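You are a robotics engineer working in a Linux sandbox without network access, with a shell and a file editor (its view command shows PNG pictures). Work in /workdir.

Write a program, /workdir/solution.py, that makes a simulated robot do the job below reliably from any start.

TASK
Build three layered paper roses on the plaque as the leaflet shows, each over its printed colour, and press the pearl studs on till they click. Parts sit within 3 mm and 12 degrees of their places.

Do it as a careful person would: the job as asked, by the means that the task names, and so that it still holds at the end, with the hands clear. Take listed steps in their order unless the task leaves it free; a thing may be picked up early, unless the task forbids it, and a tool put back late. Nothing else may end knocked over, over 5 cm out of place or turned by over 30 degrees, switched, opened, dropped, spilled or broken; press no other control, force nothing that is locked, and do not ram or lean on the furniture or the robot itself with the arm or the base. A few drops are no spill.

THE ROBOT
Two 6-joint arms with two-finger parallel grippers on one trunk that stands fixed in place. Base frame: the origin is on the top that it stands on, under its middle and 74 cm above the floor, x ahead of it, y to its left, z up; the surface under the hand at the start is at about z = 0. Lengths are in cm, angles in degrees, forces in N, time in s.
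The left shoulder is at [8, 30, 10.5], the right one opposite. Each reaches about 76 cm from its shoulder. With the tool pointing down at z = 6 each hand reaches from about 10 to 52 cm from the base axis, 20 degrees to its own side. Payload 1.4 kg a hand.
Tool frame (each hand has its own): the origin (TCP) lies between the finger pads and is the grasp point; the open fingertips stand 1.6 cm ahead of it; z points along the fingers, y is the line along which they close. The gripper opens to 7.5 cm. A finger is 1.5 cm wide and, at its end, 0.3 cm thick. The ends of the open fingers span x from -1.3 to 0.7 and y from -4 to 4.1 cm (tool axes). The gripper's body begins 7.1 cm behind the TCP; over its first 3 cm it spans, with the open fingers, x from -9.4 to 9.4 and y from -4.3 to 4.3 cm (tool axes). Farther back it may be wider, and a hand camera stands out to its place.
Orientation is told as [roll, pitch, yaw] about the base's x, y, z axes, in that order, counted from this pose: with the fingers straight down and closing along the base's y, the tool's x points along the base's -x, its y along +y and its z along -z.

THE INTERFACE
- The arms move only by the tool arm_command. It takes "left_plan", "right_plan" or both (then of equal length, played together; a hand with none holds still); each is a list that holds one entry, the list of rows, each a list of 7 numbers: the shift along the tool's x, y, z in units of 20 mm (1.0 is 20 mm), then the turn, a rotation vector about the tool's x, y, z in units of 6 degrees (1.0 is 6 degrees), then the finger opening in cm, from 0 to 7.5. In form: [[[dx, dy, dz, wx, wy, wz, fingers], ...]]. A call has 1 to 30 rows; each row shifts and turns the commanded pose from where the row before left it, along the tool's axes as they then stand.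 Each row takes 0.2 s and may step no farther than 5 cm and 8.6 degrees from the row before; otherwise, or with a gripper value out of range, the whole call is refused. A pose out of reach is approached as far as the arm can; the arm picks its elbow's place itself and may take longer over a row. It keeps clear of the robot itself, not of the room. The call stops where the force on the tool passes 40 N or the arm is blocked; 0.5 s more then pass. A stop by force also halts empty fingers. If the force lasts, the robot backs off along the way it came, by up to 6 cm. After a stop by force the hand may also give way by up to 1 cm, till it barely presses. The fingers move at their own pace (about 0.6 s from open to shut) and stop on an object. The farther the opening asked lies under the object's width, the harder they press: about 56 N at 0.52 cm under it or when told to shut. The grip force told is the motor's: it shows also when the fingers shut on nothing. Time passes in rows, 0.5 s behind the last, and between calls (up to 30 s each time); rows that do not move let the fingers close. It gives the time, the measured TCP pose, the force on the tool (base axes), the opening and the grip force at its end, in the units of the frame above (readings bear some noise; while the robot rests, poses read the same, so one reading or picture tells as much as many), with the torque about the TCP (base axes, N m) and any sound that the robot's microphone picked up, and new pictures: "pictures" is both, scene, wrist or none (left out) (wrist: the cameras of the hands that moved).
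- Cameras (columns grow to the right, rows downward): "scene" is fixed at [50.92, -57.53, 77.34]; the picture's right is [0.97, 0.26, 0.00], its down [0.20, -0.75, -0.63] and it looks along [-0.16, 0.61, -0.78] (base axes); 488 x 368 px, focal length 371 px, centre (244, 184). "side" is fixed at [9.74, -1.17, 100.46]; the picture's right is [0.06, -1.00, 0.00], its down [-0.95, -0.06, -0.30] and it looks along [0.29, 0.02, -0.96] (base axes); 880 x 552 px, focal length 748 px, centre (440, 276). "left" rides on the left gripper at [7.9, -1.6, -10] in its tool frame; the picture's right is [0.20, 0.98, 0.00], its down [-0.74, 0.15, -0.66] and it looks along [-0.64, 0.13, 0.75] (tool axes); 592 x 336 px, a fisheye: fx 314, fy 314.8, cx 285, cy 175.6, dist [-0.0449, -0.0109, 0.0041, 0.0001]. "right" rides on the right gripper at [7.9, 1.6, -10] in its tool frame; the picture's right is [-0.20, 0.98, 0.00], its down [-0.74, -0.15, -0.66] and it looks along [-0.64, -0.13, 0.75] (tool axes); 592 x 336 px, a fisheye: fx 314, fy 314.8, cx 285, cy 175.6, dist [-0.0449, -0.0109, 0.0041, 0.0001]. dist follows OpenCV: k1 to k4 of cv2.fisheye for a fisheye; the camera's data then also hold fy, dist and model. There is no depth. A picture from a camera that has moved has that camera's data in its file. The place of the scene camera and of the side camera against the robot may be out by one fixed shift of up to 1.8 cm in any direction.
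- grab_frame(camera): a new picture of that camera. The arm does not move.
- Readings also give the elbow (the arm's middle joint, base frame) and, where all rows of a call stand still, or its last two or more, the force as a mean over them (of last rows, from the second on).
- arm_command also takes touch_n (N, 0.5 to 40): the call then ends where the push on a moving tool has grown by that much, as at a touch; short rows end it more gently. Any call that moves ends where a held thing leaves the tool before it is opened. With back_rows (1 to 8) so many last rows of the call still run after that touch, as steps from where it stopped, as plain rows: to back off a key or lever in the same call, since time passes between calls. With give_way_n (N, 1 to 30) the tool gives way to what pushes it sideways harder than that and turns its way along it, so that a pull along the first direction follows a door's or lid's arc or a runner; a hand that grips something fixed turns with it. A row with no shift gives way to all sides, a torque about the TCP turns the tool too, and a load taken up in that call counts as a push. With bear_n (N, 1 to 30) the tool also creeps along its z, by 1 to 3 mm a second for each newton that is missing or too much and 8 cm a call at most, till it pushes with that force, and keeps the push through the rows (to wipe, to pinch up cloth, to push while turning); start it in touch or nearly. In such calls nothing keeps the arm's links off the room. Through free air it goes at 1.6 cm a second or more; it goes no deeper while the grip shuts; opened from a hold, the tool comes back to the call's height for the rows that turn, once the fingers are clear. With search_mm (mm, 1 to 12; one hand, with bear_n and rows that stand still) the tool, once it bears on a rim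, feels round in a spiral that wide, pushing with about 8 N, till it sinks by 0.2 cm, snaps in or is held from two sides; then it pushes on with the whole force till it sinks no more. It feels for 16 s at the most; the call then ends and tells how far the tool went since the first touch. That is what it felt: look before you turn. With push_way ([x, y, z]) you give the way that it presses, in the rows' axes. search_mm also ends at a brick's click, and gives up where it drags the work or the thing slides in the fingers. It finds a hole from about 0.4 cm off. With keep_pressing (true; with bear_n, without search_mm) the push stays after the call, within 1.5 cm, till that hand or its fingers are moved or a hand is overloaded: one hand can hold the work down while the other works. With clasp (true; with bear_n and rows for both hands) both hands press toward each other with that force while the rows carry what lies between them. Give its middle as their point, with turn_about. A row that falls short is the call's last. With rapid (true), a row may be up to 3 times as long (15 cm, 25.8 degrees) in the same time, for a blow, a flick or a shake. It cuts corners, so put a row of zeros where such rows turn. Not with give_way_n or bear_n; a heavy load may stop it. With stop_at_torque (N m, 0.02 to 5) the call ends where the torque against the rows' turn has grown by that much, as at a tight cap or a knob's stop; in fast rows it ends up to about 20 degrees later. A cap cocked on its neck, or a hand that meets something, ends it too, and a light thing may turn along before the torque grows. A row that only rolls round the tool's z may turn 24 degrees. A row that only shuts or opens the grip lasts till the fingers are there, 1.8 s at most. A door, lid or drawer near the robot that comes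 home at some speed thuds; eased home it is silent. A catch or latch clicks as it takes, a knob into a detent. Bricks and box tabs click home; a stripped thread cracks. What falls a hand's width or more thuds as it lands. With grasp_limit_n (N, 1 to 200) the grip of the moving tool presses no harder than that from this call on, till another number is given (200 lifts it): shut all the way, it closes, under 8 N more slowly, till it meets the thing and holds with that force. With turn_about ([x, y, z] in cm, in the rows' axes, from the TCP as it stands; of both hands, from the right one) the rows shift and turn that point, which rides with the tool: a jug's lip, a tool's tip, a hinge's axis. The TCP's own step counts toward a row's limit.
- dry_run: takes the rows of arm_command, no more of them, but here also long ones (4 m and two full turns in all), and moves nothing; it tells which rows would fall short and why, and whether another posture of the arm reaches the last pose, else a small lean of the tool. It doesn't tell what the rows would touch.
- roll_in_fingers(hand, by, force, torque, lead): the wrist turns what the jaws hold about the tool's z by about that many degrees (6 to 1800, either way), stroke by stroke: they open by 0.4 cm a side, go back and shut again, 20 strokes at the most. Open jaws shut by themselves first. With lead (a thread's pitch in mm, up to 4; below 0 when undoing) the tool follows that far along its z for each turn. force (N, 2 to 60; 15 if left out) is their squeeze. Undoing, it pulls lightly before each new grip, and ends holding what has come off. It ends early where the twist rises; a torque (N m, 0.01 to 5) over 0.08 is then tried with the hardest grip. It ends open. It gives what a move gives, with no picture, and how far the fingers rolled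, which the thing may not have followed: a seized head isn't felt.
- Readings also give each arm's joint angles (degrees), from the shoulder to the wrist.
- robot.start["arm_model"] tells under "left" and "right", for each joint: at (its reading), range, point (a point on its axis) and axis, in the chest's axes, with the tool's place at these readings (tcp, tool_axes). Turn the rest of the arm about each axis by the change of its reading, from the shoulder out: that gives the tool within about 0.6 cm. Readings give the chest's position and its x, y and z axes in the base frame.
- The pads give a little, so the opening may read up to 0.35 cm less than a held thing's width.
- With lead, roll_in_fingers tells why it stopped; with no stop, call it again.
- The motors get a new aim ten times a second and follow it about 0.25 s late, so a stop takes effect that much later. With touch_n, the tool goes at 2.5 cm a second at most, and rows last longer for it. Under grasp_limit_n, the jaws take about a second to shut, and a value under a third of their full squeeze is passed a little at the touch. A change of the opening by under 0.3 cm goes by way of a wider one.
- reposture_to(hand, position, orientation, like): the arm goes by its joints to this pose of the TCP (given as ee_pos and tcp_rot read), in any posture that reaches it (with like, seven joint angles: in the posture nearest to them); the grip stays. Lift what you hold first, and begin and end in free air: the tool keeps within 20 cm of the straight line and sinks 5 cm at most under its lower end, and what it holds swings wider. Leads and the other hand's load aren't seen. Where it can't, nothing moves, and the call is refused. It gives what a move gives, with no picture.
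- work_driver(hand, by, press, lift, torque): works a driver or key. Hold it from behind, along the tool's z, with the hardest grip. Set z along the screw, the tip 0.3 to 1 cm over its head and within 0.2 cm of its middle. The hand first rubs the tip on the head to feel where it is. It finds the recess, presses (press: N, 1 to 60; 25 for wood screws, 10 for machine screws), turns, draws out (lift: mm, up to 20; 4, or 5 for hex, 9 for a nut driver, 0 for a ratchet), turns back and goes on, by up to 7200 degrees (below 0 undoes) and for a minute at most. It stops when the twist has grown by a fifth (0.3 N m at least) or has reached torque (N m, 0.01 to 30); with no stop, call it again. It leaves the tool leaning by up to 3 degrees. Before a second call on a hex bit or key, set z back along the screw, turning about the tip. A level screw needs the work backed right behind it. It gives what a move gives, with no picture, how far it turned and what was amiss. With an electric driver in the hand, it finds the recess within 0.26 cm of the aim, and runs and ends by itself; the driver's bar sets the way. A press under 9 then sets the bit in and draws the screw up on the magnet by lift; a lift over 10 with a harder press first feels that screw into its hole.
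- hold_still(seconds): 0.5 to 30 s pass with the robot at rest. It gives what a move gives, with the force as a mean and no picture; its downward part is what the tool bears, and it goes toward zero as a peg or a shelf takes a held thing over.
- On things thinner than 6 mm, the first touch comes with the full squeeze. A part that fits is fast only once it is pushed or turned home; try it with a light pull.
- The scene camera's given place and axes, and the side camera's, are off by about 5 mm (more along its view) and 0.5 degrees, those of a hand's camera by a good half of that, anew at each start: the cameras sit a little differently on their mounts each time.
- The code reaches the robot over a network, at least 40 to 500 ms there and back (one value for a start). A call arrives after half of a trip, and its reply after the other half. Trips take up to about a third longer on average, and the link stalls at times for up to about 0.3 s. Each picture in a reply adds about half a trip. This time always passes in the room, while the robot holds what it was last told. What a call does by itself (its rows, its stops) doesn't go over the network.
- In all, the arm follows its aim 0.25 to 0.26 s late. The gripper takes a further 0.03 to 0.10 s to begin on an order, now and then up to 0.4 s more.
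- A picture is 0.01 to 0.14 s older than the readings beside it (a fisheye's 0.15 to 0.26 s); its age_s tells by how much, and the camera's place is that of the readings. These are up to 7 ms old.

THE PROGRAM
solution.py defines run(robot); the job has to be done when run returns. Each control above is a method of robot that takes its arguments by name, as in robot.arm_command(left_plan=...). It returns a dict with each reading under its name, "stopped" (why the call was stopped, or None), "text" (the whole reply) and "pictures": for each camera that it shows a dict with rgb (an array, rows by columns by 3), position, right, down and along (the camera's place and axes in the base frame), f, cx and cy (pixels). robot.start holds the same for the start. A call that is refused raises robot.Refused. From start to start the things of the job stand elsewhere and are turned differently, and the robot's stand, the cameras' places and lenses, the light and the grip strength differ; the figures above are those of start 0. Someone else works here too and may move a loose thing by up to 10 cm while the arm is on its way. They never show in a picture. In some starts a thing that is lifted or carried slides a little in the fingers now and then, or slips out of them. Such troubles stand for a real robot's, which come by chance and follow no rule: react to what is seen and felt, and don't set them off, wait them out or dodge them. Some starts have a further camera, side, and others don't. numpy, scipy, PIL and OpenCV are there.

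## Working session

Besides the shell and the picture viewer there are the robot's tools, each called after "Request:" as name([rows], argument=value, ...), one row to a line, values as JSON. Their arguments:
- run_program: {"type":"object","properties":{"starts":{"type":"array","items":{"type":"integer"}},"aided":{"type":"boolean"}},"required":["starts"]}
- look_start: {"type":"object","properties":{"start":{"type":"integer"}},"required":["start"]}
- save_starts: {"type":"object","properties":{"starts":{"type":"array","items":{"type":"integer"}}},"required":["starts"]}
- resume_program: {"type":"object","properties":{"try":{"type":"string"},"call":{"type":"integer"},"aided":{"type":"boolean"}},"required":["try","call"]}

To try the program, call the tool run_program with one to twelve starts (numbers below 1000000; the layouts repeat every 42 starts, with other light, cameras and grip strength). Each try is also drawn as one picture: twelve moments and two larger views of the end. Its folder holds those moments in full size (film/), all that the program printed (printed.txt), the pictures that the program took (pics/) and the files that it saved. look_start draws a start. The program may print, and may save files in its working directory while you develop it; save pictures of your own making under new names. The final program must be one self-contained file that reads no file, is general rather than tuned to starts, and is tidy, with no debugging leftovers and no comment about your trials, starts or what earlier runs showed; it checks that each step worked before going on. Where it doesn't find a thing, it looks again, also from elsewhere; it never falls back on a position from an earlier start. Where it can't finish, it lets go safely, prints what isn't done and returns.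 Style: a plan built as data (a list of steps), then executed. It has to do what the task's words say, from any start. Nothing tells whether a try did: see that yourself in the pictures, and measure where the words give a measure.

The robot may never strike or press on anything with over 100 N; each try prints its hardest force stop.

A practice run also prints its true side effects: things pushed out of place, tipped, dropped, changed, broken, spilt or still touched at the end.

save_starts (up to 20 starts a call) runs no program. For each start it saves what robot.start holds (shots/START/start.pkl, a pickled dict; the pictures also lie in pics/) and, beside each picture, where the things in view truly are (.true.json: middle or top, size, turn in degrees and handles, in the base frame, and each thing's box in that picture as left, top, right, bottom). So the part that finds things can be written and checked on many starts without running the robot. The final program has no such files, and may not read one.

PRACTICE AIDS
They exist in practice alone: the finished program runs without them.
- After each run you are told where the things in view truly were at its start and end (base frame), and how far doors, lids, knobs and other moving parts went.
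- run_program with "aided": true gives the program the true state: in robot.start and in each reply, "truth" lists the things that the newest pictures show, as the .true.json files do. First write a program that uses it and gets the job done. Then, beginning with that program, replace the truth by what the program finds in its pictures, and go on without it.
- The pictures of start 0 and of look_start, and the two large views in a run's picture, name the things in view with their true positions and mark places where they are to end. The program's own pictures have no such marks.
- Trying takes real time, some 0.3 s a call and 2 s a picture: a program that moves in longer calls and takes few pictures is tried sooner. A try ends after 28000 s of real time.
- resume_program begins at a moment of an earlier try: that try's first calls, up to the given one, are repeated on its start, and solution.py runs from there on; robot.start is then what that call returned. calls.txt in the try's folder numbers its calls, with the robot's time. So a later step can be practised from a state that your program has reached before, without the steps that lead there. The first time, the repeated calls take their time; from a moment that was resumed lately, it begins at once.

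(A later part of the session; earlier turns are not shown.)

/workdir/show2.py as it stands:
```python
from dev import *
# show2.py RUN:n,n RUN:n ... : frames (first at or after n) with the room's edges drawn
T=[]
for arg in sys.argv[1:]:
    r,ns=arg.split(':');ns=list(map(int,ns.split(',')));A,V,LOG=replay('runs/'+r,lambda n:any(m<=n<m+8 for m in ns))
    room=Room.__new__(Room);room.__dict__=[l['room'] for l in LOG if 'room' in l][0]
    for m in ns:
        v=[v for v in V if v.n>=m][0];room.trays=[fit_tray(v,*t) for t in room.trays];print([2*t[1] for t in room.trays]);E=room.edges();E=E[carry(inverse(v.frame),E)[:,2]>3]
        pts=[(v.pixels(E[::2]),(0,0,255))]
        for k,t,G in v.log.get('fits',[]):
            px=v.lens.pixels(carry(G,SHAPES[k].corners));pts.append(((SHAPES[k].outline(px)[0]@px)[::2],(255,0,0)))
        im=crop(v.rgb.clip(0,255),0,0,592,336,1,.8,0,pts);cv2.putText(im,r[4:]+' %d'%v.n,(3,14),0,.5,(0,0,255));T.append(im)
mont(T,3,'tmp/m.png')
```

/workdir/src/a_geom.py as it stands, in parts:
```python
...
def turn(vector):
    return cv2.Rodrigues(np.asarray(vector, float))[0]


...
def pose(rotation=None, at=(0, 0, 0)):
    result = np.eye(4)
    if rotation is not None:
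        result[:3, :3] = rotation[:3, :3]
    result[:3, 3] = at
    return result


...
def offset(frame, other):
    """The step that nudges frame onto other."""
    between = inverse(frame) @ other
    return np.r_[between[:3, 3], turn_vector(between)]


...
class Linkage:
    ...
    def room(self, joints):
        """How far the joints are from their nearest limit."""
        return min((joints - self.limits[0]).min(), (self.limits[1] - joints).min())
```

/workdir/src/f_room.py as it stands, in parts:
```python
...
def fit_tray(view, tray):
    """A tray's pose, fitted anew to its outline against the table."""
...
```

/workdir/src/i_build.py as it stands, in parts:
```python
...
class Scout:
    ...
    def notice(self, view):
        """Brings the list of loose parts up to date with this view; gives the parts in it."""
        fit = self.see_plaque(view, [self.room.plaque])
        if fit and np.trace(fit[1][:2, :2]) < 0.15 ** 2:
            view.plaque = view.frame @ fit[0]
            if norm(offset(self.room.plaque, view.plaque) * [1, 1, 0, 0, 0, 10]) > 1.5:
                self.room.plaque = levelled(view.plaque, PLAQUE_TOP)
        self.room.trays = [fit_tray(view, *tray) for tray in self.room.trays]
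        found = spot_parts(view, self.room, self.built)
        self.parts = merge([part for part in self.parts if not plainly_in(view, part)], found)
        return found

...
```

```bash
cd /workdir && cat src/a_geom.py src/b_view.py src/e_arm.py
```

```text
"""Builds three layered paper roses on the pins of a plaque and presses the pearl studs on.

Lengths are in cm and angles in radians. A pose is a 4 x 4 matrix.
"""
import contextlib
import copy
import itertools
from collections import namedtuple

import cv2
import numpy as np
from scipy import ndimage
from scipy.linalg import block_diag
from scipy.optimize import least_squares
from scipy.spatial import KDTree
from scipy.spatial.transform import Rotation

DEG = np.pi / 180
X, Y, Z = np.eye(3)
TOOL_DOWN = np.diag([-1.0, 1.0, -1.0])
norm = np.linalg.norm


# ---------------------------------------------------------------- poses and cameras

def turn(vector):
    return cv2.Rodrigues(np.asarray(vector, float))[0]


def turn_vector(rotation):
    return Rotation.from_matrix(rotation[:3, :3]).as_rotvec()


def pose(rotation=None, at=(0, 0, 0)):
    result = np.eye(4)
    if rotation is not None:
        result[:3, :3] = rotation[:3, :3]
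    result[:3, 3] = at
    return result


def inverse(frame):
    return pose(frame.T, -frame[:3, :3].T @ frame[:3, 3])


def carry(frame, points):
    return np.asarray(points, float) @ frame[:3, :3].T + frame[:3, 3]


def nudged(frame, step):
    """The frame shifted and turned along its own axes."""
    return frame @ pose(turn(step[3:6]), step[:3])


def offset(frame, other):
    """The step that nudges frame onto other."""
    between = inverse(frame) @ other
    return np.r_[between[:3, 3], turn_vector(between)]


def raised(frame, height):
    return pose(at=Z * height) @ frame


def heading(frame):
    return np.arctan2(frame[1, 0] - frame[0, 1], frame[0, 0] + frame[1, 1])


def lean(frame):
    return np.arccos(np.clip(frame[2, 2], -1, 1))


def levelled(frame, height):
    return pose(turn(Z * heading(frame)), [*frame[:2, 3], height])


def scatter(shift, tilt, spin):
    """The covariance of a step, from its usual shift (one or three values), tilt and turn."""
    return np.diag(np.r_[np.broadcast_to(shift, 3), tilt, tilt, spin] ** 2)


def wrap(angle, period=2 * np.pi):
    return (angle + period / 2) % period - period / 2


def unit(vectors):
    return vectors / np.maximum(norm(vectors, axis=-1, keepdims=True), 1e-9)


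class Lens:
    """Maps between pixels and directions in a camera's own frame."""

    def __init__(self, data):
        self.focal = np.array([data["f"], data.get("fy", data["f"])])
        self.centre = np.array([data["cx"], data["cy"]])
        self.bend = np.r_[np.asarray(data["dist"])[::-1], 1] if data.get("model") == "fisheye" else None
        self.size = np.array(data["rgb"].shape[1::-1])

    def pixels(self, points):
        points = np.asarray(points, float)
        if self.bend is None:
            scale = 1 / np.maximum(points[..., 2], 1e-6)
        else:
            radius = np.maximum(norm(points[..., :2], axis=-1), 1e-9)
            angle = np.arctan2(radius, points[..., 2])
            scale = angle * np.polyval(self.bend, angle ** 2) / radius
        return self.centre + self.focal * points[..., :2] * scale[..., None]

    def rays(self, pixels):
        flat = (np.asarray(pixels, float) - self.centre) / self.focal
        radius = norm(flat, axis=-1, keepdims=True)
        angle = np.arctan(radius)
        if self.bend is not None:
            for _ in range(8):
                angle = radius / np.polyval(self.bend, angle ** 2)
        return np.concatenate([unit(flat) * np.sin(angle), np.cos(angle)], axis=-1)


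def camera_pose(data):
    axes = Rotation.from_matrix(np.array([data["right"], data["down"], data["along"]]).T)
    return pose(axes.as_matrix(), data["position"])


# ---------------------------------------------------------------- arm geometry

class Linkage:
    """One arm's geometry. Its joints are: swing, shoulder, elbow, wrist pitch, wrist roll, spin."""

    def __init__(self, model, chest):
        used = [0, 1, 3, 4, 5, 6]
        points, axes = np.array(model["point"])[used] + chest, unit(np.array(model["axis"])[used])
        self.base = points[0, :2]
        self.side = np.sign(self.base[1])
        self.signs = np.array([-self.side, 1, 1, 1, self.side, self.side])
        self.limits = np.sort(self.from_reading(np.array(model["range"]).T), axis=0)
        joints = self.from_reading(model["at"])
        self.shoulder = np.array([norm(points[1, :2] - self.base), 0, points[1, 2]])
        self.upper, self.fore = norm(points[2] - points[1]), norm(points[3] - points[2])
        self.crook = np.arccos((points[3, 2] - points[2, 2]) / self.fore) - joints[1] - joints[2]
        wrist = points[4] + axes[4] * ((points[5] - points[4]) @ axes[4])
        self.neck = norm(wrist - points[3])
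        self.wrist = np.array(model["tool_axes"]) @ (wrist - model["tcp"] - chest)

    def from_reading(self, degrees):
        return (np.asarray(degrees)[..., [0, 1, 3, 4, 5, 6]] - [0, 0, 0, 0, 90, 0]) * self.signs * DEG

    def chain(self, joints):
        """The places of shoulder, elbow and wrist pitch joint, the wrist's frame and the tool's."""
        swing, shoulder, elbow, pitch, roll, spin = joints
        plane = pose(turn(Z * swing), [*self.base, 0])
        middle = self.shoulder + turn(Y * shoulder) @ Z * self.upper
        end = middle + turn(Y * (shoulder + elbow + self.crook)) @ Z * self.fore
        pitched = turn(Y * (shoulder + elbow + pitch - np.pi))
        wrist = plane @ pose(pitched, end - pitched @ Z * self.neck)
        tool = wrist @ pose(turn(X * roll) @ turn(Z * spin) @ TOOL_DOWN) @ pose(at=-self.wrist)
        return carry(plane, [self.shoulder, middle, end]), wrist, tool

    def tool(self, joints):
        return self.chain(joints)[2]

    def jacobian(self, joints):
        """The tool's shift and turn, in base axes, for each joint's turn."""
        places, wrist, tool = self.chain(joints)
        axes = np.array([Z, *[wrist[:3, 1]] * 3, wrist[:3, 0], -tool[:3, 2]])
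        points = np.array([[*self.base, 0], *places, wrist[:3, 3], wrist[:3, 3]])
        return np.r_[np.cross(axes, tool[:3, 3] - points).T, axes.T]

    def solve(self, tool):
        """The joints for a tool pose, limits aside, or None where the arm is too short."""
        wrist = carry(tool, self.wrist) - [*self.base, 0]
        swing = np.arctan2(wrist[1], wrist[0])
        rest = turn(-Z * swing) @ tool[:3, :3] @ TOOL_DOWN
        pitched = np.arctan2(rest[0, 2], rest[2, 2])
        roll, spin = -np.arcsin(np.clip(rest[1, 2], -1, 1)), np.arctan2(rest[1, 0], rest[1, 1])
        out = norm(wrist[:2]) + self.neck * np.sin(pitched) - self.shoulder[0]
        up = wrist[2] + self.neck * np.cos(pitched) - self.shoulder[2]
        cosine = (out ** 2 + up ** 2 - self.upper ** 2 - self.fore ** 2) / (2 * self.upper * self.fore)
        if abs(cosine) > 1:
            return None
        bent = np.arccos(cosine)
        shoulder = np.arctan2(out, up) - np.arctan2(self.fore * np.sin(bent), self.upper + self.fore * cosine)
        elbow = bent - self.crook
        return np.array([swing, shoulder, elbow, pitched + np.pi - shoulder - elbow, roll, spin])

    def room(self, joints):
        """How far the joints are from their nearest limit."""
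        return min((joints - self.limits[0]).min(), (self.limits[1] - joints).min())


# ---------------------------------------------------------------- pictures and edges

# One finger's outline in the tool frame, with y counted from its pad.
FINGER_EDGES = [((0.637, 2.375, -5.11), (0.627, 0.754, -1.2), 12),
                ((0.627, 0.754, -1.2), (0.614, 0.245, 1.69), 8),
                ((0.54, 0.14, 1.59), (0.54, 0.04, 1.59), 2),
                ((-0.636, -0.055, 1.351), (-5.474, 0.261, -3.943), 12)]
FINGER_SOLIDS = [[(0.6, 0, 1.62), (0.6, 0.27, 1.62), (-0.5, 0, 1.6), (-0.5, 0.27, 1.6),
                  (0.63, 0, -1.2), (0.63, 0.76, -1.2), (-3, 0.05, -1.2), (-3, 0.76, -1.2)],
                 [(0.63, 0, -1.2), (0.63, 0.76, -1.2), (-3, 0.05, -1.2), (0.64, 2.45, -5.1),
                  (0.7, 2.7, -6.5), (0.7, 0.2, -7.5), (0.7, 2.7, -8.5), (-8.4, 0.35, -7.2)]]
FINGERTIP = 1.6
TIP = Z * FINGERTIP
STEP = 0.25


class View:
    """A picture with its lens, its place (frame) and the pixels that the hand leaves free."""

    def __init__(self, data):
        self.rgb = np.asarray(data["rgb"], np.float32)
        self.lens = Lens(data)
        self.frame, self.plaque = camera_pose(data), None
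        self.free = cv2.erode((self.rgb.max(2) > 4).astype(np.uint8), np.ones((7, 7)),
                              borderType=cv2.BORDER_CONSTANT, borderValue=0)

    def hide(self, points, margin=2):
        """Takes the outline of these points (camera frame) out of the free pixels."""
        hull = cv2.convexHull(np.round(self.lens.pixels(points)).astype(np.int32))
        cv2.fillConvexPoly(self.free, hull, 0)
        cv2.polylines(self.free, [hull], True, 0, 2 * margin + 1)

    def hide_fingers(self, mount, opening):
        for side in (-1, 1):
            for solid in FINGER_SOLIDS:
                self.hide(carry(inverse(mount), (solid + Y * opening / 2) * [1, side, 1]))
        rail = [(x, y, z) for x, z in ((0.7, -6.3), (0.7, -9), (-6, -9)) for y in np.linspace(-6.5, 6.5, 9)]
        self.hide(carry(inverse(mount), rail))

    def hide_arm(self, base, places):
        """Hides an arm's links, given by the places of its joints."""
        line = np.concatenate([np.linspace(*pair, 9) for pair in zip([[*base, 3], *places], places)])
        ball = 4.6 * unit(np.array(list(itertools.product((-1, 0, 1), repeat=3))))
        for middle in carry(inverse(self.frame), line):
            if middle[2] > 2 and norm(middle) > 6:
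                self.hide(middle + ball)

    def sample(self, pixels, image=None):
        image = self.rgb if image is None else image
        grid = np.asarray(pixels, np.float32)
        if not grid.size:
            return np.zeros(grid.shape[:-1] + image.shape[2:], image.dtype)
        found = cv2.remap(image, grid.reshape(len(grid), -1, 2), None, cv2.INTER_LINEAR)
        return found.reshape(grid.shape[:-1] + image.shape[2:])

    def shows(self, pixels):
        return self.sample(np.round(pixels), self.free) > 0

    def pixels(self, points):
        return self.lens.pixels(carry(inverse(self.frame), points))

    def on_level(self, pixels, height):
        rays = self.lens.rays(pixels) @ self.frame[:3, :3].T
        return self.frame[:3, 3] + rays * (height - self.frame[2, 3]) / np.minimum(rays[..., 2:], -1e-3)

    def search(self, pixels, normals, reach, strength):
        """Looks along each normal for the peak of strength(colours); gives its offset and if it is one."""
        steps = np.arange(-reach - 4, reach + 4 + STEP / 2, STEP)
        grid = pixels[:, None] + normals[:, None] * steps[:, None]
        score = strength(self.sample(grid))
        peak = (score >= np.roll(score, 1, 1)) & (score >= np.roll(score, -1, 1)) & (score > 1)
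        peak &= (np.roll(score, 1, 1) > 0) & (np.roll(score, -1, 1) > 0) & (abs(steps) <= reach) & self.shows(grid)
        best = np.clip((peak * score / (1 + (steps / reach) ** 2)).argmax(1), 1, len(steps) - 2)
        rows = np.arange(len(pixels))
        before, at, after = (score[rows, best + k] for k in (-1, 0, 1))
        fine = 0.5 * (before - after) / np.minimum(before - 2 * at + after, -1e-9)
        return steps[best] + STEP * np.clip(fine, -1, 1), peak[rows, best]


def slope(colours, blur=0.75):
    return ndimage.gaussian_filter1d(colours, blur / STEP, axis=1, order=1) / STEP


def beside(colours, pixels):
    """The colours so many pixels farther along the normal."""
    return np.roll(colours, -round(pixels / STEP), axis=1)


def robust_fit(misfit, start, scale, prior, rounds=4):
    """Gauss-Newton with outlier weights on misfit(x), none on prior(x); gives x and its information."""
    x = np.array(start, float)
    for _ in range(rounds):
        soft, firm = misfit(x), prior(x)
        both = np.r_[soft, firm]
        jacobian = np.array([(np.r_[misfit(x + d), prior(x + d)] - both) / 1e-5 for d in np.eye(len(x)) * 1e-5]).T
        weight = np.r_[1 / (scale ** 2 + soft ** 2), np.ones(len(firm))]
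        information = jacobian.T @ (jacobian * weight[:, None])
        x -= np.linalg.solve(information, jacobian.T @ (weight * both))
    return x, information


def edge_normals(lens, points, tangents):
    pixels = lens.pixels(points)
    along = unit(lens.pixels(points + 0.01 * tangents) - pixels)
    return pixels, np.c_[along[:, 1], -along[:, 0]]


def find_mount(given, views):
    """The hand camera's true pose in the tool frame, from the fingers' outline at several openings."""
    def dark_to_light(colours):
        grey = colours.mean(2)
        return slope(grey) / 6 * (beside(grey, -2) < 95)

    def outline(opening):
        points, tangents = [], []
        for side in (-1, 1):
            for start, end, count in FINGER_EDGES[:4 if opening > 3.5 else 3]:
                start, end = (np.array([start, end]) + Y * opening / 2) * [1, side, 1]
                points += list(start + np.linspace(0.12, 0.88, count)[:, None] * (end - start))
                tangents += [side * (start - end)] * count
        return np.array(points), np.array(tangents)

    def refine(step, reaches):
        for reach in reaches:
            back, matches = inverse(nudged(given, step)), []
            for view in views:
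                points, tangents = outline(view.width)
                pixels, normals = edge_normals(lens, carry(back, points), tangents @ back[:3, :3].T)
                shift, found = view.search(pixels, normals, reach, dark_to_light)
                matches.append(np.c_[points, pixels + normals * shift[:, None], normals][found])
            matches = np.concatenate(matches)

            def misfit(x):
                pixels = lens.pixels(carry(inverse(nudged(given, x)), matches[:, :3]))
                return ((pixels - matches[:, 3:5]) * matches[:, 5:]).sum(1)

            step, _ = robust_fit(misfit, step, max(0.5, reach / 5), lambda x: x / np.repeat([0.3, 0.4 * DEG], 3))
        return (abs(misfit(step)) < 0.6).sum(), step

    lens = views[0].lens
    guesses = [np.zeros(6)] + [np.r_[axis * sign * 0.6, 0, 0, 0] for axis in (X, Y, Z) for sign in (-1, 1)]
    fits = [refine(guess, (24, 12, 6, 3, 2)) for guess in guesses]
    return nudged(given, max(fits, key=lambda fit: fit[0])[1])


def white_balance(views):
    """The gains that give the green table top its usual colour."""
    colours = np.concatenate([cv2.blur(view.rgb, (5, 5))[view.free > 0][::7] for view in views])
    ratios = (colours / colours[:, 1:2].clip(1))[(colours[:, 1] > 70) & (colours.max(1) < 235)]
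    table = ratios[abs(ratios[:, 0] + ratios[:, 2] - 1.72) < 0.12]
    return (np.array([0.86, 1, 0.86]) / np.median(table, axis=0)).astype(np.float32)


# ---------------------------------------------------------------- moving an arm

# How far each joint's command must lead before the joint slides, backward and forward.
FRICTION_LAG = np.array([[0.5, 1.5, 1.1, 1.35, 1.2, 0.9], [0.5, 1.4, 0.75, 1.35, 1.2, 0.9]]) * DEG
GIVE = 0.12  # the share of a command that a joint follows before it slides
ROW_STEP = np.radians([8, 4, 4, 7, 8, 8])  # faster, the arm swings on after a move
WIDE_OPEN = 7.5

# Axes and the joints that serve them in fine moves. The swing is left out, since it has play.
SIDEWAYS, UPRIGHT, ANY_WAY = ([0, 1], [3, 4]), ([2], [1]), ([0, 1, 2], [1, 3, 4])

# How an arm differs from its readings, as usual value and spread: the shift and turn of its base,
# those of its hand, six joint offsets, the sag of shoulder, elbow and wrist, and two wrist scale errors.
USUAL_ERROR, ERROR_SPREAD = np.concatenate([
    [(0, 1.0), (0, 0.5), (0, 0.3)], np.radians([(0, 0.15), (-1, 0.3), (0, 0.1)]),
    [(0, 0.1), (0, 0.1), (-0.1, 0.2)], np.radians([(0, 0.4), (0, 0.4), (0, 0.4)]),
    np.radians([(0, 0.7), (0, 0.7), (0, 0.6), (0, 2.5), (0, 2), (0, 2)]),
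    np.radians([(0.3, 0.3), (0.2, 0.3), (0.4, 0.4), (0, 3), (0, 0.5)])]).T


def joint_errors(joints, error):
    sag = error[18:21] * np.sin(np.cumsum(joints[1:4]))
    return error[12:18] + [0, sag[0], sag[1], sag[2] + error[21] * (joints[3] - 1.2) ** 2 / 2, error[22] * joints[4], 0]


class Trouble(Exception):
    """A step didn't come off."""


class PlaqueMoved(Trouble):
    """The plaque isn't where it was last seen."""


class Dropped(Trouble):
    """A part has fallen near a place."""

    def __init__(self, text, place):
        super().__init__(text)
        self.place = place * [1, 1, 0]


class Hopeless(Exception):
    """Trying a step again is of no use."""


class Arm:
    """Drives one arm by its joints and knows how its readings differ from the truth."""

    def __init__(self, robot, name):
        self.robot, self.name, self.partner = robot, name, None
        self.linkage = Linkage(robot.start["arm_model"][name], Z * 10.5)
        self.error = USUAL_ERROR
        self.lag, self.bias = FRICTION_LAG.copy(), 0
        self.balance = np.ones(3, np.float32)
        self.sounds, self.load, self.held = "", None, None
        self.note(robot.start)
        self.aim, self.first_joints, self.opening = self.joints, self.joints, WIDE_OPEN
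        self.mount = inverse(self.read) @ camera_pose(robot.start["pictures"][name])

    def note(self, reply):
        self.reply = reply
        self.sounds += str(reply.get("heard", ""))
        turned = Rotation.from_euler("xyz", reply[f"{self.name}_tcp_rot"], degrees=True).as_matrix()
        self.read = pose(turned @ TOOL_DOWN, reply[f"{self.name}_ee_pos"])
        self.joints = self.linkage.solve(self.read)
        if self.joints is None:
            self.joints = self.linkage.from_reading(reply[f"{self.name}_joint angles"])
        self.width = reply[f"{self.name}_grip_width"]

    def tool_at(self, joints, error=None):
        """The tool's true pose at these joint readings."""
        error = self.error if error is None else error
        return nudged(self.footing(error) @ self.linkage.tool(joints + joint_errors(joints, error)), error[6:12])

    def footing(self, error):
        base = pose(at=[*self.linkage.base, 0])
        return nudged(base, error[:6]) @ inverse(base)

    @property
    def tool(self):
        return self.tool_at(self.joints)

    def load_points(self):
        """Points on the held part, in the tool frame."""
        return carry(self.held, self.load.shape.corners) if self.load else np.zeros((0, 3))

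    def solve(self, tool, room=3 * DEG):
        """The joint readings that truly put the tool there, or None."""
        hand = nudged(np.eye(4), self.error[6:12])
        true = self.linkage.solve(inverse(self.footing(self.error)) @ tool @ inverse(hand))
        plain = self.linkage.solve(tool)
        if true is None or plain is None:
            return None
        joints = true - joint_errors(true - joint_errors(true, self.error), self.error)
        return joints if min(self.linkage.room(joints), self.linkage.room(plain) - DEG) > room else None

    def approach(self, tool, most=18 * DEG):
        """Joints that put the fingertips there, with the hand leaning out no more than spares the elbow; or None."""
        tip = carry(tool, TIP)
        axis = np.cross(unit(np.r_[tip[:2] - self.linkage.base, 0]), Z)
        joints = None
        for angle in np.arange(0, most, DEG):
            nearly, joints = joints, self.solve(pose(turn(axis * angle), tip) @ pose(at=-tip) @ tool)
            if joints is not None and (nearly is not None or joints[2] > 28 * DEG):
                break
        return joints

    def snap(self):
        """A raw picture, with the readings that belong to it."""
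        view = View(self.robot.grab_frame(camera=self.name)["pictures"][self.name])
        view.arm, view.joints, view.width, view.partner_joints = self, self.joints, self.width, self.partner.joints
        return view

    def develop(self, view):
        """Gives a raw picture its true place and colours, and hides the robot in it."""
        view.frame = self.tool_at(view.joints) @ self.mount
        view.rgb *= self.balance
        view.hide_fingers(self.mount, view.width)
        view.hide_arm(self.linkage.base, self.linkage.chain(view.joints)[0][:2])
        places, _, tool = self.partner.linkage.chain(view.partner_joints)
        view.hide_arm(self.partner.linkage.base, [*places, carry(tool, -3 * Z)])
        return view

    def look(self):
        return self.develop(self.snap())

    def rows(self, path):
        """The rows of a plan that leads the command along this path of joints."""
        tools = [self.linkage.tool(joints) for joints in path]
        steps = [offset(*pair) / np.repeat([2, 6 * DEG], 3) for pair in zip(tools, tools[1:])]
        return np.c_[np.reshape(steps, (-1, 6)), np.full(len(steps), self.opening)]

    def can_follow(self, goals):
        if any(goal is None for goal in goals):
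            return False
        path = [self.aim, *np.concatenate([np.linspace(*pair, 6)[1:] for pair in zip([self.aim] + goals, goals)])]
        try:
            return "fall short" not in self.robot.dry_run(**{f"{self.name}_plan": [self.rows(path).tolist()]})["text"]
        except self.robot.Refused:
            return False

    def command(self, aims, opening=None, rest=2, **options):
        """Leads the joints' command through these aims and lets it rest for some rows; tells if it got there."""
        self.opening = self.opening if opening is None else min(opening, WIDE_OPEN)
        rows = []
        for aim in aims:
            aim = np.clip(aim, self.linkage.limits[0] + 0.5 * DEG, self.linkage.limits[1] - 0.5 * DEG)
            count, excess = (abs(aim - self.aim) / ROW_STEP).max() / 2 + 0.01, 2
            while excess > 1:
                count = int(np.ceil(count * excess))
                leg = self.rows(np.linspace(self.aim, aim, count + 1))
                excess = max(norm(leg[:, :3], axis=1).max() / 2, norm(leg[:, 3:6], axis=1).max() / 1.33)
            rows += leg.tolist()
            self.aim = aim
        rows += [[0.0] * 6 + [float(self.opening)]] * rest
        for first in range(0, len(rows), 30):
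            self.note(self.robot.arm_command(**{f"{self.name}_plan": [rows[first:first + 30]]}, **options))
            stopped = self.reply["stopped"]
            if stopped or "out of reach" in self.reply["text"]:
                self.take_stock()
                if stopped and "left the tool" in stopped:
                    self.lose_load()
                if stopped:
                    raise Trouble(f"the {self.name} arm {stopped}")
                return False
        return True

    def lose_load(self):
        self.load = None
        raise Dropped("it slipped out of the fingers", carry(self.tool, TIP))

    def relax(self):
        """Takes back the command's lead, so that no joint creeps on or pushes."""
        slack = self.joints + self.bias
        self.command([slack + 0.2 * np.clip(self.aim - slack, -self.lag[0], self.lag[1])])

    def take_stock(self):
        """Sets the commanded pose to where the hand is."""
        self.aim, self.bias = self.joints, 0
        at, turned, like = (list(self.reply[f"{self.name}_{key}"]) for key in ("ee_pos", "tcp_rot", "joint angles"))
        try:
            self.note(self.robot.reposture_to(hand=self.name, position=at, orientation=turned, like=like))
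        except self.robot.Refused:
            pass

    def lead(self, aim, joints, goal):
        """The command that takes joints to the goal in spite of their friction."""
        way = np.sign(goal - joints)
        slack = np.where(way > 0, self.lag[1], self.lag[0]) - way * (aim - self.bias - joints)
        distance = abs(goal - joints)
        return aim + way * np.clip(distance + slack, 0.7 * distance, distance / GIVE)

    def move(self, *goals, loaded=False, **options):
        """Takes the joints through these goals; tells if they got there. loaded: the hand bears on something."""
        if any(goal is None for goal in goals):
            raise Trouble(f"the {self.name} arm doesn't reach there")
        aims, aim, before, joints = [], self.aim, self.joints, self.joints
        for goal in goals:
            aim, before, joints = self.lead(aim, joints, goal), joints, goal
            aims += [aim - 0.9 * (goal - before), aim] if abs(goal - before).max() > DEG else [aim]
        arrived = self.command(aims, **options)
        if arrived and not loaded:
            self.learn(self.joints - before, np.sign(joints - before))
        return arrived

    def learn(self, moved, way):
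        """Learns the joints' lag from a move. What friction can't explain is a bias of the command in this posture."""
        index = (way > 0).astype(int), np.arange(6)
        excess = way * (self.aim - self.bias - self.joints) - self.lag[index]
        friction = np.clip(excess, -0.5 * DEG, 0.5 * DEG)
        self.lag[index] += 0.3 * friction * (way * moved > 0.6 * DEG) * (self.joints[2] > 40 * DEG)
        self.lag = np.clip(self.lag, 0.4 * FRICTION_LAG, 1.6 * FRICTION_LAG)
        self.bias = self.bias + 0.7 * way * (excess - friction) * (way * moved > 1.5 * DEG)

    def jacobian(self, point):
        """The shift of this point of the tool, and the tool's turn, for each joint's turn."""
        jacobian = self.linkage.jacobian(self.joints + joint_errors(self.joints, self.error))
        jacobian[:3] += np.cross(jacobian[3:].T, self.tool[:3, :3] @ point).T
        return jacobian

    def settle(self, tool, across, upright, point, tries):
        """Creeps, with the least motion, till a point of the tool is within these distances of its place."""
        weights = np.array([1, 1, 0.6, 1.2, 1.2, 1.2])
        for attempt in range(tries + 1):
            miss = np.r_[carry(tool, point) - carry(self.tool, point), turn_vector(tool @ inverse(self.tool))]
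            there = norm(miss[:2]) < across and abs(miss[2]) < upright
            if there or attempt == tries:
                return there
            system = np.r_[self.jacobian(point) * weights[:, None], 4 * np.eye(6)]
            self.move(self.joints + np.linalg.lstsq(system, np.r_[miss * weights, np.zeros(6)], rcond=None)[0])

    def creep(self, point, goal, means, within, tries=8, under=0):
        """Brings a point of the tool to its goal, or up to so far under it, along some axes and by as many joints."""
        axes, joints = means
        for attempt in range(tries + 1):
            miss = goal - carry(self.tool, point)
            miss = (miss - Z * np.clip(miss[2], 0, under))[axes]
            if norm(miss) < within or attempt == tries:
                return norm(miss) < within
            step = np.zeros(6)
            step[joints] = np.linalg.solve(self.jacobian(point)[np.ix_(axes, joints)], miss)
            self.move(self.joints + step)
```

```bash
cd /workdir && cat ed.py && sed -i 's/fit_tray(view, \*tray)/fit_tray(view, tray)/' src/i_build.py && sed -n 84,106p src/h_grasp.py && python - <<'E'
s=open('show2.py').read()
s=s.replace("room.trays=[fit_tray(v,*t) for t in room.trays];print([2*t[1] for t in room.trays]);","old=room.trays;room.trays=[fit_tray(v,t) for t in room.trays];print(m,[offset(a,b)[[0,1,5]] for a,b in zip(old,room.trays)]);")
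s=s.replace("    for m in ns:","    room.trays=[t if not isinstance(t,tuple) else t[0]@pose(turn(Z*np.pi/2*np.argmax(t[1]))) for t in room.trays]\n    for m in ns:")
open('show2.py','w').write(s)
E
ls runs | tail -12; grep -n "choose" runs/029_start36/trace.txt | head -20
```

```text
def sub(f,a,b,n=1):
    f=f if '.' in f else [x for x in __import__('glob').glob('src/'+f+'_*.py')][0]
    s=open(f).read();assert s.count(a)>=1,(f,a)
    assert n==0 or s.count(a)==1,(f,a,'many')
    open(f,'w').write(s.replace(a,b))
            tool = part.frame @ holding
            free = finger_room(tool, grip, things, room.floor(part.place))
            if free < 0.12 or hand_room(tool, things) < 0.3:
                continue
            cost += 30 * max(0, 0.85 - free) ** 2 + TILTS[tilt] / 2 + skew(part.kind, around) / 12
            for pin, ways in at_pin.items():
                onward = [(there + TILTS[way[0]], taker is arm and way[0] == tilt and (way[1] - around) % period == 0)
                          for taker in arms for way, there in ways[taker].items()]
                direct = min((there for there, same in onward if same and not doubtful), default=np.inf)
                anew = DETOUR + min(onward, default=[np.inf])[0]
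                if anew < np.inf:
                    joints = arm.solve(raised(tool, 1))
                    found[pin].append(Grasp(cost + min(direct, anew), arm, part, grip, holding, joints, direct <= anew))
    return found


def sliding_ways(room, part, things):
    """The few best shifts that take a part over its floor to more room, without running it into things."""
    def free(shift):
        return nearest.query((outline + shift)[:, :2])[0].min()

    def cost(shift):
        place = part.place + shift
028_start10
029_start1
029_start20
029_start35
029_start36
029_start5
029_start9
030_start1
030_start18
030_start30
030_start36
030_start9
3:#68   choose left cost 4.5 tilt -20 spin -2 direct 0 1.5 [ 57.73  33.00   0.00]  lean 0
4:#73   choose left cost 5.7 tilt -20 spin -0 direct 0 1.5 [ 59.16  33.38   0.05]  lean 1
6:#79   choose left cost 0.3 tilt 0 spin 6 direct 1 1.5 [ 38.02  26.47   0.40]  lean 0
7:#84   choose left cost 0.3 tilt 0 spin 9 direct 1 1.5 [ 38.26  26.57   0.41]  lean 0
33:#143   choose left cost 0.5 tilt 10 spin 46 direct 1 1.5 [ 28.80  25.76   0.40]  lean 0
34:#148   choose left cost 0.5 tilt 10 spin 42 direct 1 1.5 [ 28.96  25.87   0.41]  lean 0
56:#190   choose left cost 5.6 tilt -28 spin -0 direct 0 1.5 [ 59.16  33.38   0.05]  lean 1
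58:#199   choose left cost 1.6 tilt -10 spin -1 direct 1 1.5 [ 53.58  31.91   0.00]  lean 0
59:#204   choose left cost 1.6 tilt -10 spin -0 direct 1 1.5 [ 53.84  31.91   0.07]  lean 0
81:#247   choose left cost 5.3 tilt 32 spin 2 direct 0 5.6 [ 15.76  28.78   0.45]  lean 5
82:#252   choose left cost 6.7 tilt 32 spin 3 direct 0 5.6 [ 15.55  29.02   0.45]  lean 4
90:#273   choose left cost 0.0 tilt 0 spin 3 direct 1 5.6 [16.00 -2.00  0.00]  lean 0
91:#278   choose left cost 0.0 tilt 0 spin 3 direct 1 5.6 [16.19 -2.14 -0.03]  lean 0
117:#340   choose left cost 0.5 tilt 0 spin 76 direct 1 5.6 [ 36.68  37.92   0.40]  lean 0
118:#345   choose left cost 0.4 tilt 0 spin 72 direct 1 5.6 [ 36.65  37.82   0.39]  lean 1
142:#388   choose left cost 7.3 tilt 22 spin -11 direct 0 5.6 [ 18.83  37.39   0.40]  lean 0
143:#393   choose left cost 4.5 tilt 32 spin -7 direct 0 5.6 [ 18.48  37.74   0.47]  lean 6
151:#414   choose left cost 0.2 tilt 0 spin 19 direct 1 5.6 [18.00 -4.00  0.00]  lean 0
152:#419   choose left cost 0.2 tilt 0 spin 19 direct 1 5.6 [18.06 -4.14 -0.03]  lean 1
176:#460   choose right cost 0.0 tilt 0 spin -6 direct 1 4.3 [ 30.44 -34.31   0.00]  lean 0
```

```bash
cd /workdir && rm -f tmp/m.png; python show2.py 029_start36:82,250,391,343 029_start20:82,150 030_start30:2,5,12 && cat src/*.py devlog.py x_collect.py > solution.py
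```

```text
82 [array([0.083, 0.044, 0.006]), array([0., 0., 0.])]
250 [array([-0.204,  0.213,  0.003]), array([0., 0., 0.])]
391 [array([-0.017, -0.208, -0.006]), array([0., 0., 0.])]
343 [array([ 0.174, -0.107,  0.004]), array([0., 0., 0.])]
82 [array([0.219, 0.488, 0.007]), array([0., 0., 0.])]
150 [array([0., 0., 0.]), array([-0.031, -0.896,  0.004])]
2 [array([0., 0., 0.]), array([0., 0., 0.])]
5 [array([0., 0., 0.]), array([0., 0., 0.])]
12 [array([0., 0., 0.]), array([0., 0., 0.])]
```

View /workdir/tmp/m.png

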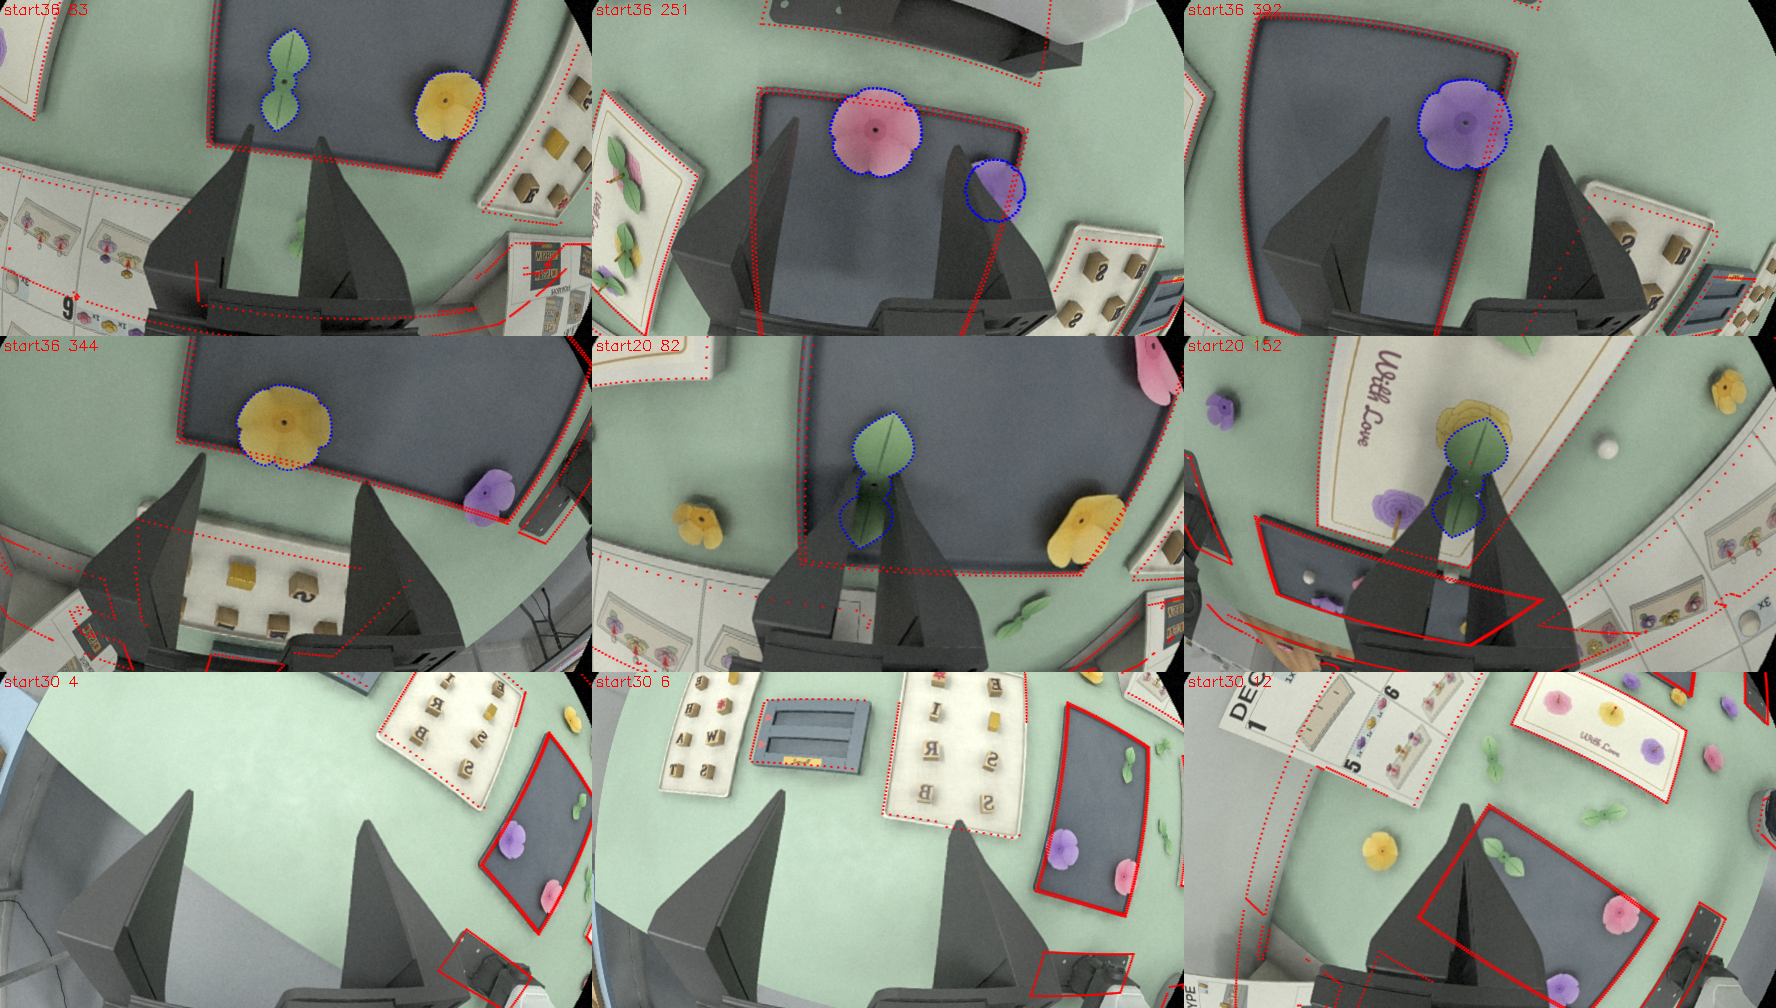

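Request:
run_program(starts=[30], aided=true)

```text
start 30: the program ran to its end; ended at 1115 s after 745 calls; force stops 0; side effects: none; picture: runs/031_start30/film.png
truly, at the start (base frame, cm): rose plaque middle [35.2, 3.5, 2.0], turned -180.0 degrees; paper leaf pair middle [48.1, 15.7, 0.4], turned 127.0 degrees; large pink petal layer middle [22.5, 27.0, 1.3], turned -51.0 degrees; medium pink petal layer middle [16.3, -2.1, 0.8], turned -9.0 degrees; small pink petal layer middle [40.5, -37.3, 0.6], turned -72.0 degrees; paper leaf pair middle [40.8, 27.3, 0.8], turned 164.0 degrees; large yellow petal layer middle [57.1, 34.4, 0.8], turned 11.0 degrees; medium yellow petal layer middle [36.8, -26.6, 1.2], turned -11.0 degrees; small yellow petal layer middle [25.3, -9.0, 0.7], turned 9.0 degrees; paper leaf pair middle [30.7, 15.9, 0.4], turned -141.0 degrees; large purple petal layer middle [24.7, 40.7, 1.3], turned 38.0 degrees; medium purple petal layer middle [14.2, -15.2, 0.8], turned -154.0 degrees; small purple petal layer middle [33.9, -6.5, 0.6], turned -13.0 degrees; pearl stud middle [53.5, -26.7, 0.8], turned 36.0 degrees; pearl stud middle [29.8, -23.0, 1.1], turned 8.0 degrees; pearl stud middle [64.4, -23.8, 0.7], turned 26.0 degrees
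truly, at the end (base frame, cm): rose plaque middle [35.3, 3.5, 2.0], turned -179.0 degrees; paper leaf pair middle [35.3, 1.7, 2.0], turned -169.0 degrees; large pink petal layer middle [43.0, 3.9, 3.1], turned 0.0 degrees; medium pink petal layer middle [38.8, 5.5, 2.6], turned 94.0 degrees; small pink petal layer middle [42.5, 2.1, 3.3], turned 93.0 degrees; paper leaf pair middle [43.1, 4.0, 2.0], turned 56.0 degrees; large yellow petal layer middle [35.2, 1.6, 3.0], turned -69.0 degrees; medium yellow petal layer middle [38.2, -20.0, 1.2], turned -13.0 degrees; small yellow petal layer middle [34.4, 1.3, 3.9], turned -81.0 degrees; paper leaf pair middle [27.4, 3.8, 2.0], turned 126.0 degrees; large purple petal layer middle [27.5, 3.8, 2.9], turned -144.0 degrees; medium purple petal layer middle [27.3, 8.7, 2.4], turned 163.0 degrees; small purple petal layer middle [26.4, 5.3, 3.7], turned -60.0 degrees; pearl stud middle [53.6, -25.6, 0.7], turned -13.0 degrees; pearl stud middle [44.7, -9.5, 0.7], turned 178.0 degrees; pearl stud middle [27.6, -6.5, 0.7], turned -44.0 degrees
stpe 151; built 2
mepi 24; medium yellow it isn't under the hand
mepu 0; smpi 16; smye 56; smpu 35; stud pink it isn't under the hand
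stpe 93; stpe 93; END (7, ['large pink 0.26 -1', 'small yellow 1.06 -10'])
cpu 86 pics 183
```

Request:
run_program(starts=[1,9,36,18], aided=true)

```text
start 1: the program ran to its end; ended at 1088 s after 759 calls; force stops 0; side effects: none; picture: runs/032_start1/film.png
truly, at the start (base frame, cm): rose plaque middle [19.5, -0.4, 2.0], turned -42.0 degrees; paper leaf pair middle [15.4, 31.1, 0.4], turned 124.0 degrees; large pink petal layer middle [32.8, 29.6, 1.2], turned -90.0 degrees; medium pink petal layer middle [20.8, -17.6, 1.2], turned -171.0 degrees; small pink petal layer middle [12.0, -19.1, 0.6], turned -49.0 degrees; paper leaf pair middle [34.2, 38.9, 0.4], turned -171.0 degrees; large yellow petal layer middle [53.5, 31.4, 0.8], turned 179.0 degrees; medium yellow petal layer middle [31.2, -23.8, 1.2], turned 94.0 degrees; small yellow petal layer middle [39.6, -28.3, 1.0], turned 105.0 degrees; paper leaf pair middle [40.7, 27.8, 0.8], turned -135.0 degrees; large purple petal layer middle [12.3, 21.3, 0.8], turned 109.0 degrees; medium purple petal layer middle [37.2, -4.1, 0.8], turned 105.0 degrees; small purple petal layer middle [41.6, -39.9, 0.6], turned -117.0 degrees; pearl stud middle [28.1, -42.5, 0.7], turned -114.0 degrees; pearl stud middle [42.9, -5.7, 0.7], turned -130.0 degrees; pearl stud middle [40.4, 1.1, 0.7], turned 50.0 degrees
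truly, at the end (base frame, cm): rose plaque middle [19.5, -0.4, 2.0], turned -42.0 degrees; paper leaf pair middle [13.4, 4.5, 2.0], turned -167.0 degrees; large pink petal layer middle [13.4, 4.6, 3.1], turned -155.0 degrees; medium pink petal layer middle [12.1, -9.9, 0.8], turned -136.0 degrees; small pink petal layer middle [14.7, 5.8, 3.6], turned -94.0 degrees; paper leaf pair middle [20.7, 0.9, 2.0], turned 149.0 degrees; large yellow petal layer middle [20.6, 0.9, 3.1], turned 148.0 degrees; medium yellow petal layer middle [16.2, 1.1, 2.6], turned 164.0 degrees; small yellow petal layer middle [20.0, -0.7, 3.4], turned 173.0 degrees; paper leaf pair middle [25.1, -5.8, 2.0], turned 83.0 degrees; large purple petal layer middle [25.1, -5.7, 3.1], turned 136.0 degrees; medium purple petal layer middle [23.2, -5.2, 4.1], turned 127.0 degrees; small purple petal layer middle [23.1, -4.9, 4.3], turned -40.0 degrees; pearl stud middle [13.1, 6.5, 3.3], turned 4.0 degrees; pearl stud middle [24.8, -4.3, 3.2], turned -85.0 degrees; pearl stud middle [30.4, -3.3, 2.3], turned 108.0 degrees
built 2
medium pink the right arm has no way there
meye 28; mepu 22; smpi 36; smye 16; smpu 22; stpe 75; stpe 83; stpe 0; END (7, ['large pink 0.22 -5', 'large yellow 0.23 10', 'large purple 0.30 -2', 'small pink 1.24 -34'])
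cpu 90 pics 174

start 9: the program ran to its end; ended at 1357 s after 772 calls; force stops 0; side effects: none; picture: runs/032_start9/film.png
truly, at the start (base frame, cm): rose plaque middle [31.8, 15.5, 2.0], turned -114.0 degrees; paper leaf pair middle [14.0, 34.8, 0.4], turned -96.0 degrees; large pink petal layer middle [37.8, 44.6, 1.2], turned -90.0 degrees; medium pink petal layer middle [10.2, -5.8, 0.8], turned 105.0 degrees; small pink petal layer middle [42.0, -6.5, 1.0], turned -159.0 degrees; paper leaf pair middle [41.2, 35.4, 0.8], turned -24.0 degrees; large yellow petal layer middle [60.4, 44.7, 0.8], turned -6.0 degrees; medium yellow petal layer middle [13.2, -15.7, 0.8], turned 72.0 degrees; small yellow petal layer middle [50.6, 4.9, 0.6], turned -84.0 degrees; paper leaf pair middle [50.1, 22.3, 0.4], turned 57.0 degrees; large purple petal layer middle [44.2, 53.0, 0.8], turned -87.0 degrees; medium purple petal layer middle [36.6, -27.2, 0.8], turned -20.0 degrees; small purple petal layer middle [47.7, -25.4, 0.6], turned 117.0 degrees; pearl stud middle [24.0, -16.4, 1.1], turned 120.0 degrees; pearl stud middle [32.9, -9.1, 1.1], turned -46.0 degrees; pearl stud middle [31.6, -14.9, 1.1], turned 14.0 degrees
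truly, at the end (base frame, cm): rose plaque middle [31.8, 15.5, 2.0], turned -114.0 degrees; paper leaf pair middle [28.3, 8.5, 2.0], turned -167.0 degrees; large pink petal layer middle [34.5, 22.8, 2.9], turned -150.0 degrees; medium pink petal layer middle [34.5, 22.8, 3.3], turned 174.0 degrees; small pink petal layer middle [34.9, 23.6, 4.2], turned -11.0 degrees; paper leaf pair middle [34.6, 22.9, 2.0], turned -60.0 degrees; large yellow petal layer middle [33.4, 14.7, 2.9], turned -77.0 degrees; medium yellow petal layer middle [33.4, 14.9, 3.4], turned 29.0 degrees; small yellow petal layer middle [32.7, 15.9, 4.1], turned 34.0 degrees; paper leaf pair middle [33.4, 14.8, 2.0], turned 75.0 degrees; large purple petal layer middle [28.3, 8.5, 2.9], turned 138.0 degrees; medium purple petal layer middle [28.2, 8.5, 3.4], turned 102.0 degrees; small purple petal layer middle [27.4, 8.4, 4.4], turned -69.0 degrees; pearl stud middle [24.0, -16.4, 1.1], turned 120.0 degrees; pearl stud middle [29.9, 26.0, 2.3], turned 94.0 degrees; pearl stud middle [33.9, 1.8, 0.7], turned 49.0 degrees
built 3
smpi 15; smye 13; smpu 28; stpe 0; stud yellow the right arm has no way there
stpe 93; END (12, ['small pink 1.05 -5', 'small yellow 1.44 -32', 'small purple 1.18 9'])
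cpu 82 pics 180

start 36: the program ran to its end; ended at 922 s after 710 calls; force stops 0; side effects: none; picture: runs/032_start36/film.png
truly, at the start (base frame, cm): rose plaque middle [29.4, 5.6, 2.0], turned -25.0 degrees; paper leaf pair middle [28.9, 25.9, 0.8], turned 43.0 degrees; large pink petal layer middle [15.7, 28.9, 1.3], turned -179.0 degrees; medium pink petal layer middle [30.4, -34.1, 0.8], turned 159.0 degrees; small pink petal layer middle [13.1, -25.5, 0.6], turned -169.0 degrees; paper leaf pair middle [58.7, 33.2, 0.4], turned 2.0 degrees; large yellow petal layer middle [36.5, 37.9, 1.2], turned -87.0 degrees; medium yellow petal layer middle [44.0, -18.0, 1.2], turned -52.0 degrees; small yellow petal layer middle [19.9, -12.4, 1.1], turned -88.0 degrees; paper leaf pair middle [38.2, 26.5, 0.8], turned 3.0 degrees; large purple petal layer middle [18.6, 37.6, 1.3], turned -160.0 degrees; medium purple petal layer middle [35.9, -26.3, 1.2], turned -129.0 degrees; small purple petal layer middle [30.9, -19.3, 1.0], turned 130.0 degrees; pearl stud middle [18.9, -22.6, 1.1], turned 35.0 degrees; pearl stud middle [42.9, -8.7, 0.7], turned 38.0 degrees; pearl stud middle [34.9, -14.5, 1.1], turned -51.0 degrees
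truly, at the end (base frame, cm): rose plaque middle [29.4, 5.6, 2.0], turned -25.0 degrees; paper leaf pair middle [36.2, 1.9, 2.0], turned -91.0 degrees; large pink petal layer middle [22.1, 8.6, 3.0], turned -124.0 degrees; medium pink petal layer middle [26.2, 9.9, 2.6], turned 105.0 degrees; small pink petal layer middle [21.3, 9.3, 3.6], turned 152.0 degrees; paper leaf pair middle [22.1, 8.5, 2.0], turned -146.0 degrees; large yellow petal layer middle [30.2, 7.2, 2.9], turned 154.0 degrees; medium yellow petal layer middle [35.9, 3.5, 3.1], turned 1.0 degrees; small yellow petal layer middle [23.7, -18.6, 1.0], turned -83.0 degrees; paper leaf pair middle [30.2, 7.2, 2.0], turned -16.0 degrees; large purple petal layer middle [24.1, 37.0, 1.2], turned -174.0 degrees; medium purple petal layer middle [38.1, 0.5, 2.5], turned 121.0 degrees; small purple petal layer middle [34.4, -0.6, 2.5], turned 73.0 degrees; pearl stud middle [21.9, -27.1, 1.1], turned 40.0 degrees; pearl stud middle [26.6, 7.0, 2.5], turned 13.0 degrees; pearl stud middle [25.8, 14.2, 2.3], turned 135.0 degrees
built 2
yellow leaf: it isn't under the hand; trying again
purple large: it slipped out of the fingers; trying again
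large purple no search
mepi 39; meye 34; mepu 29; smpi 16; small purple it slipped out of the fingers
stpe 71; stpe 41; stud purple no search
END (6, ['leaf pink 0.07 4', 'leaf purple 0.11 -11', 'large pink 0.13 9', 'small pink 1.15 -3'])
cpu 97 pics 161

start 18: the program ran to its end; ended at 1221 s after 778 calls; force stops 0; side effects: none; picture: runs/032_start18/film.png
truly, at the start (base frame, cm): rose plaque middle [35.8, 15.5, 2.0], turned -90.0 degrees; paper leaf pair middle [28.4, 36.3, 0.8], turned 0.0 degrees; large pink petal layer middle [38.3, 47.3, 1.2], turned 138.0 degrees; medium pink petal layer middle [11.9, 0.7, 0.8], turned 51.0 degrees; small pink petal layer middle [49.4, 7.2, 0.6], turned -101.0 degrees; paper leaf pair middle [40.9, 34.0, 0.8], turned 178.0 degrees; large yellow petal layer middle [24.8, 29.4, 1.0], turned -170.0 degrees; medium yellow petal layer middle [17.1, 17.1, 0.8], turned 132.0 degrees; small yellow petal layer middle [22.9, 8.6, 0.6], turned 164.0 degrees; paper leaf pair middle [48.7, 15.0, 0.4], turned 135.0 degrees; large purple petal layer middle [11.5, 45.6, 0.8], turned 125.0 degrees; medium purple petal layer middle [45.8, -16.4, 1.2], turned -94.0 degrees; small purple petal layer middle [25.9, -24.9, 0.6], turned 9.0 degrees; pearl stud middle [44.6, 26.2, 0.7], turned 28.0 degrees; pearl stud middle [58.9, -10.8, 0.7], turned 32.0 degrees; pearl stud middle [51.5, 23.1, 0.7], turned -157.0 degrees
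truly, at the end (base frame, cm): rose plaque middle [33.5, 13.6, 2.0], turned -90.0 degrees; paper leaf pair middle [33.0, 21.4, 2.0], turned -35.0 degrees; large pink petal layer middle [33.0, 21.4, 2.9], turned 18.0 degrees; medium pink petal layer middle [33.0, 21.3, 3.3], turned 126.0 degrees; small pink petal layer middle [49.4, 7.2, 0.6], turned -101.0 degrees; paper leaf pair middle [35.3, 13.6, 2.0], turned 107.0 degrees; large yellow petal layer middle [35.2, 13.6, 2.9], turned -125.0 degrees; medium yellow petal layer middle [35.4, 13.6, 3.5], turned 125.0 degrees; small yellow petal layer middle [36.8, 13.3, 4.1], turned 169.0 degrees; paper leaf pair middle [33.1, 5.8, 2.0], turned -145.0 degrees; large purple petal layer middle [33.1, 5.8, 2.9], turned 90.0 degrees; medium purple petal layer middle [33.1, 5.8, 3.3], turned -90.0 degrees; small purple petal layer middle [34.4, 2.4, 2.6], turned -84.0 degrees; pearl stud middle [30.6, 26.9, 0.7], turned 5.0 degrees; pearl stud middle [58.9, -10.8, 0.7], turned 32.0 degrees; pearl stud middle [38.7, 8.0, 2.3], turned -93.0 degrees
built 3
yellow leaf: the fingers missed it; trying again
small pink the fingers don't get down to it
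smye 17; smpu 48; stpe 81; stud yellow no hand gets to it
stpe 0; END (9, ['leaf yellow 0.00 7', 'medium yellow 0.22 -1'])
cpu 96 pics 177
```

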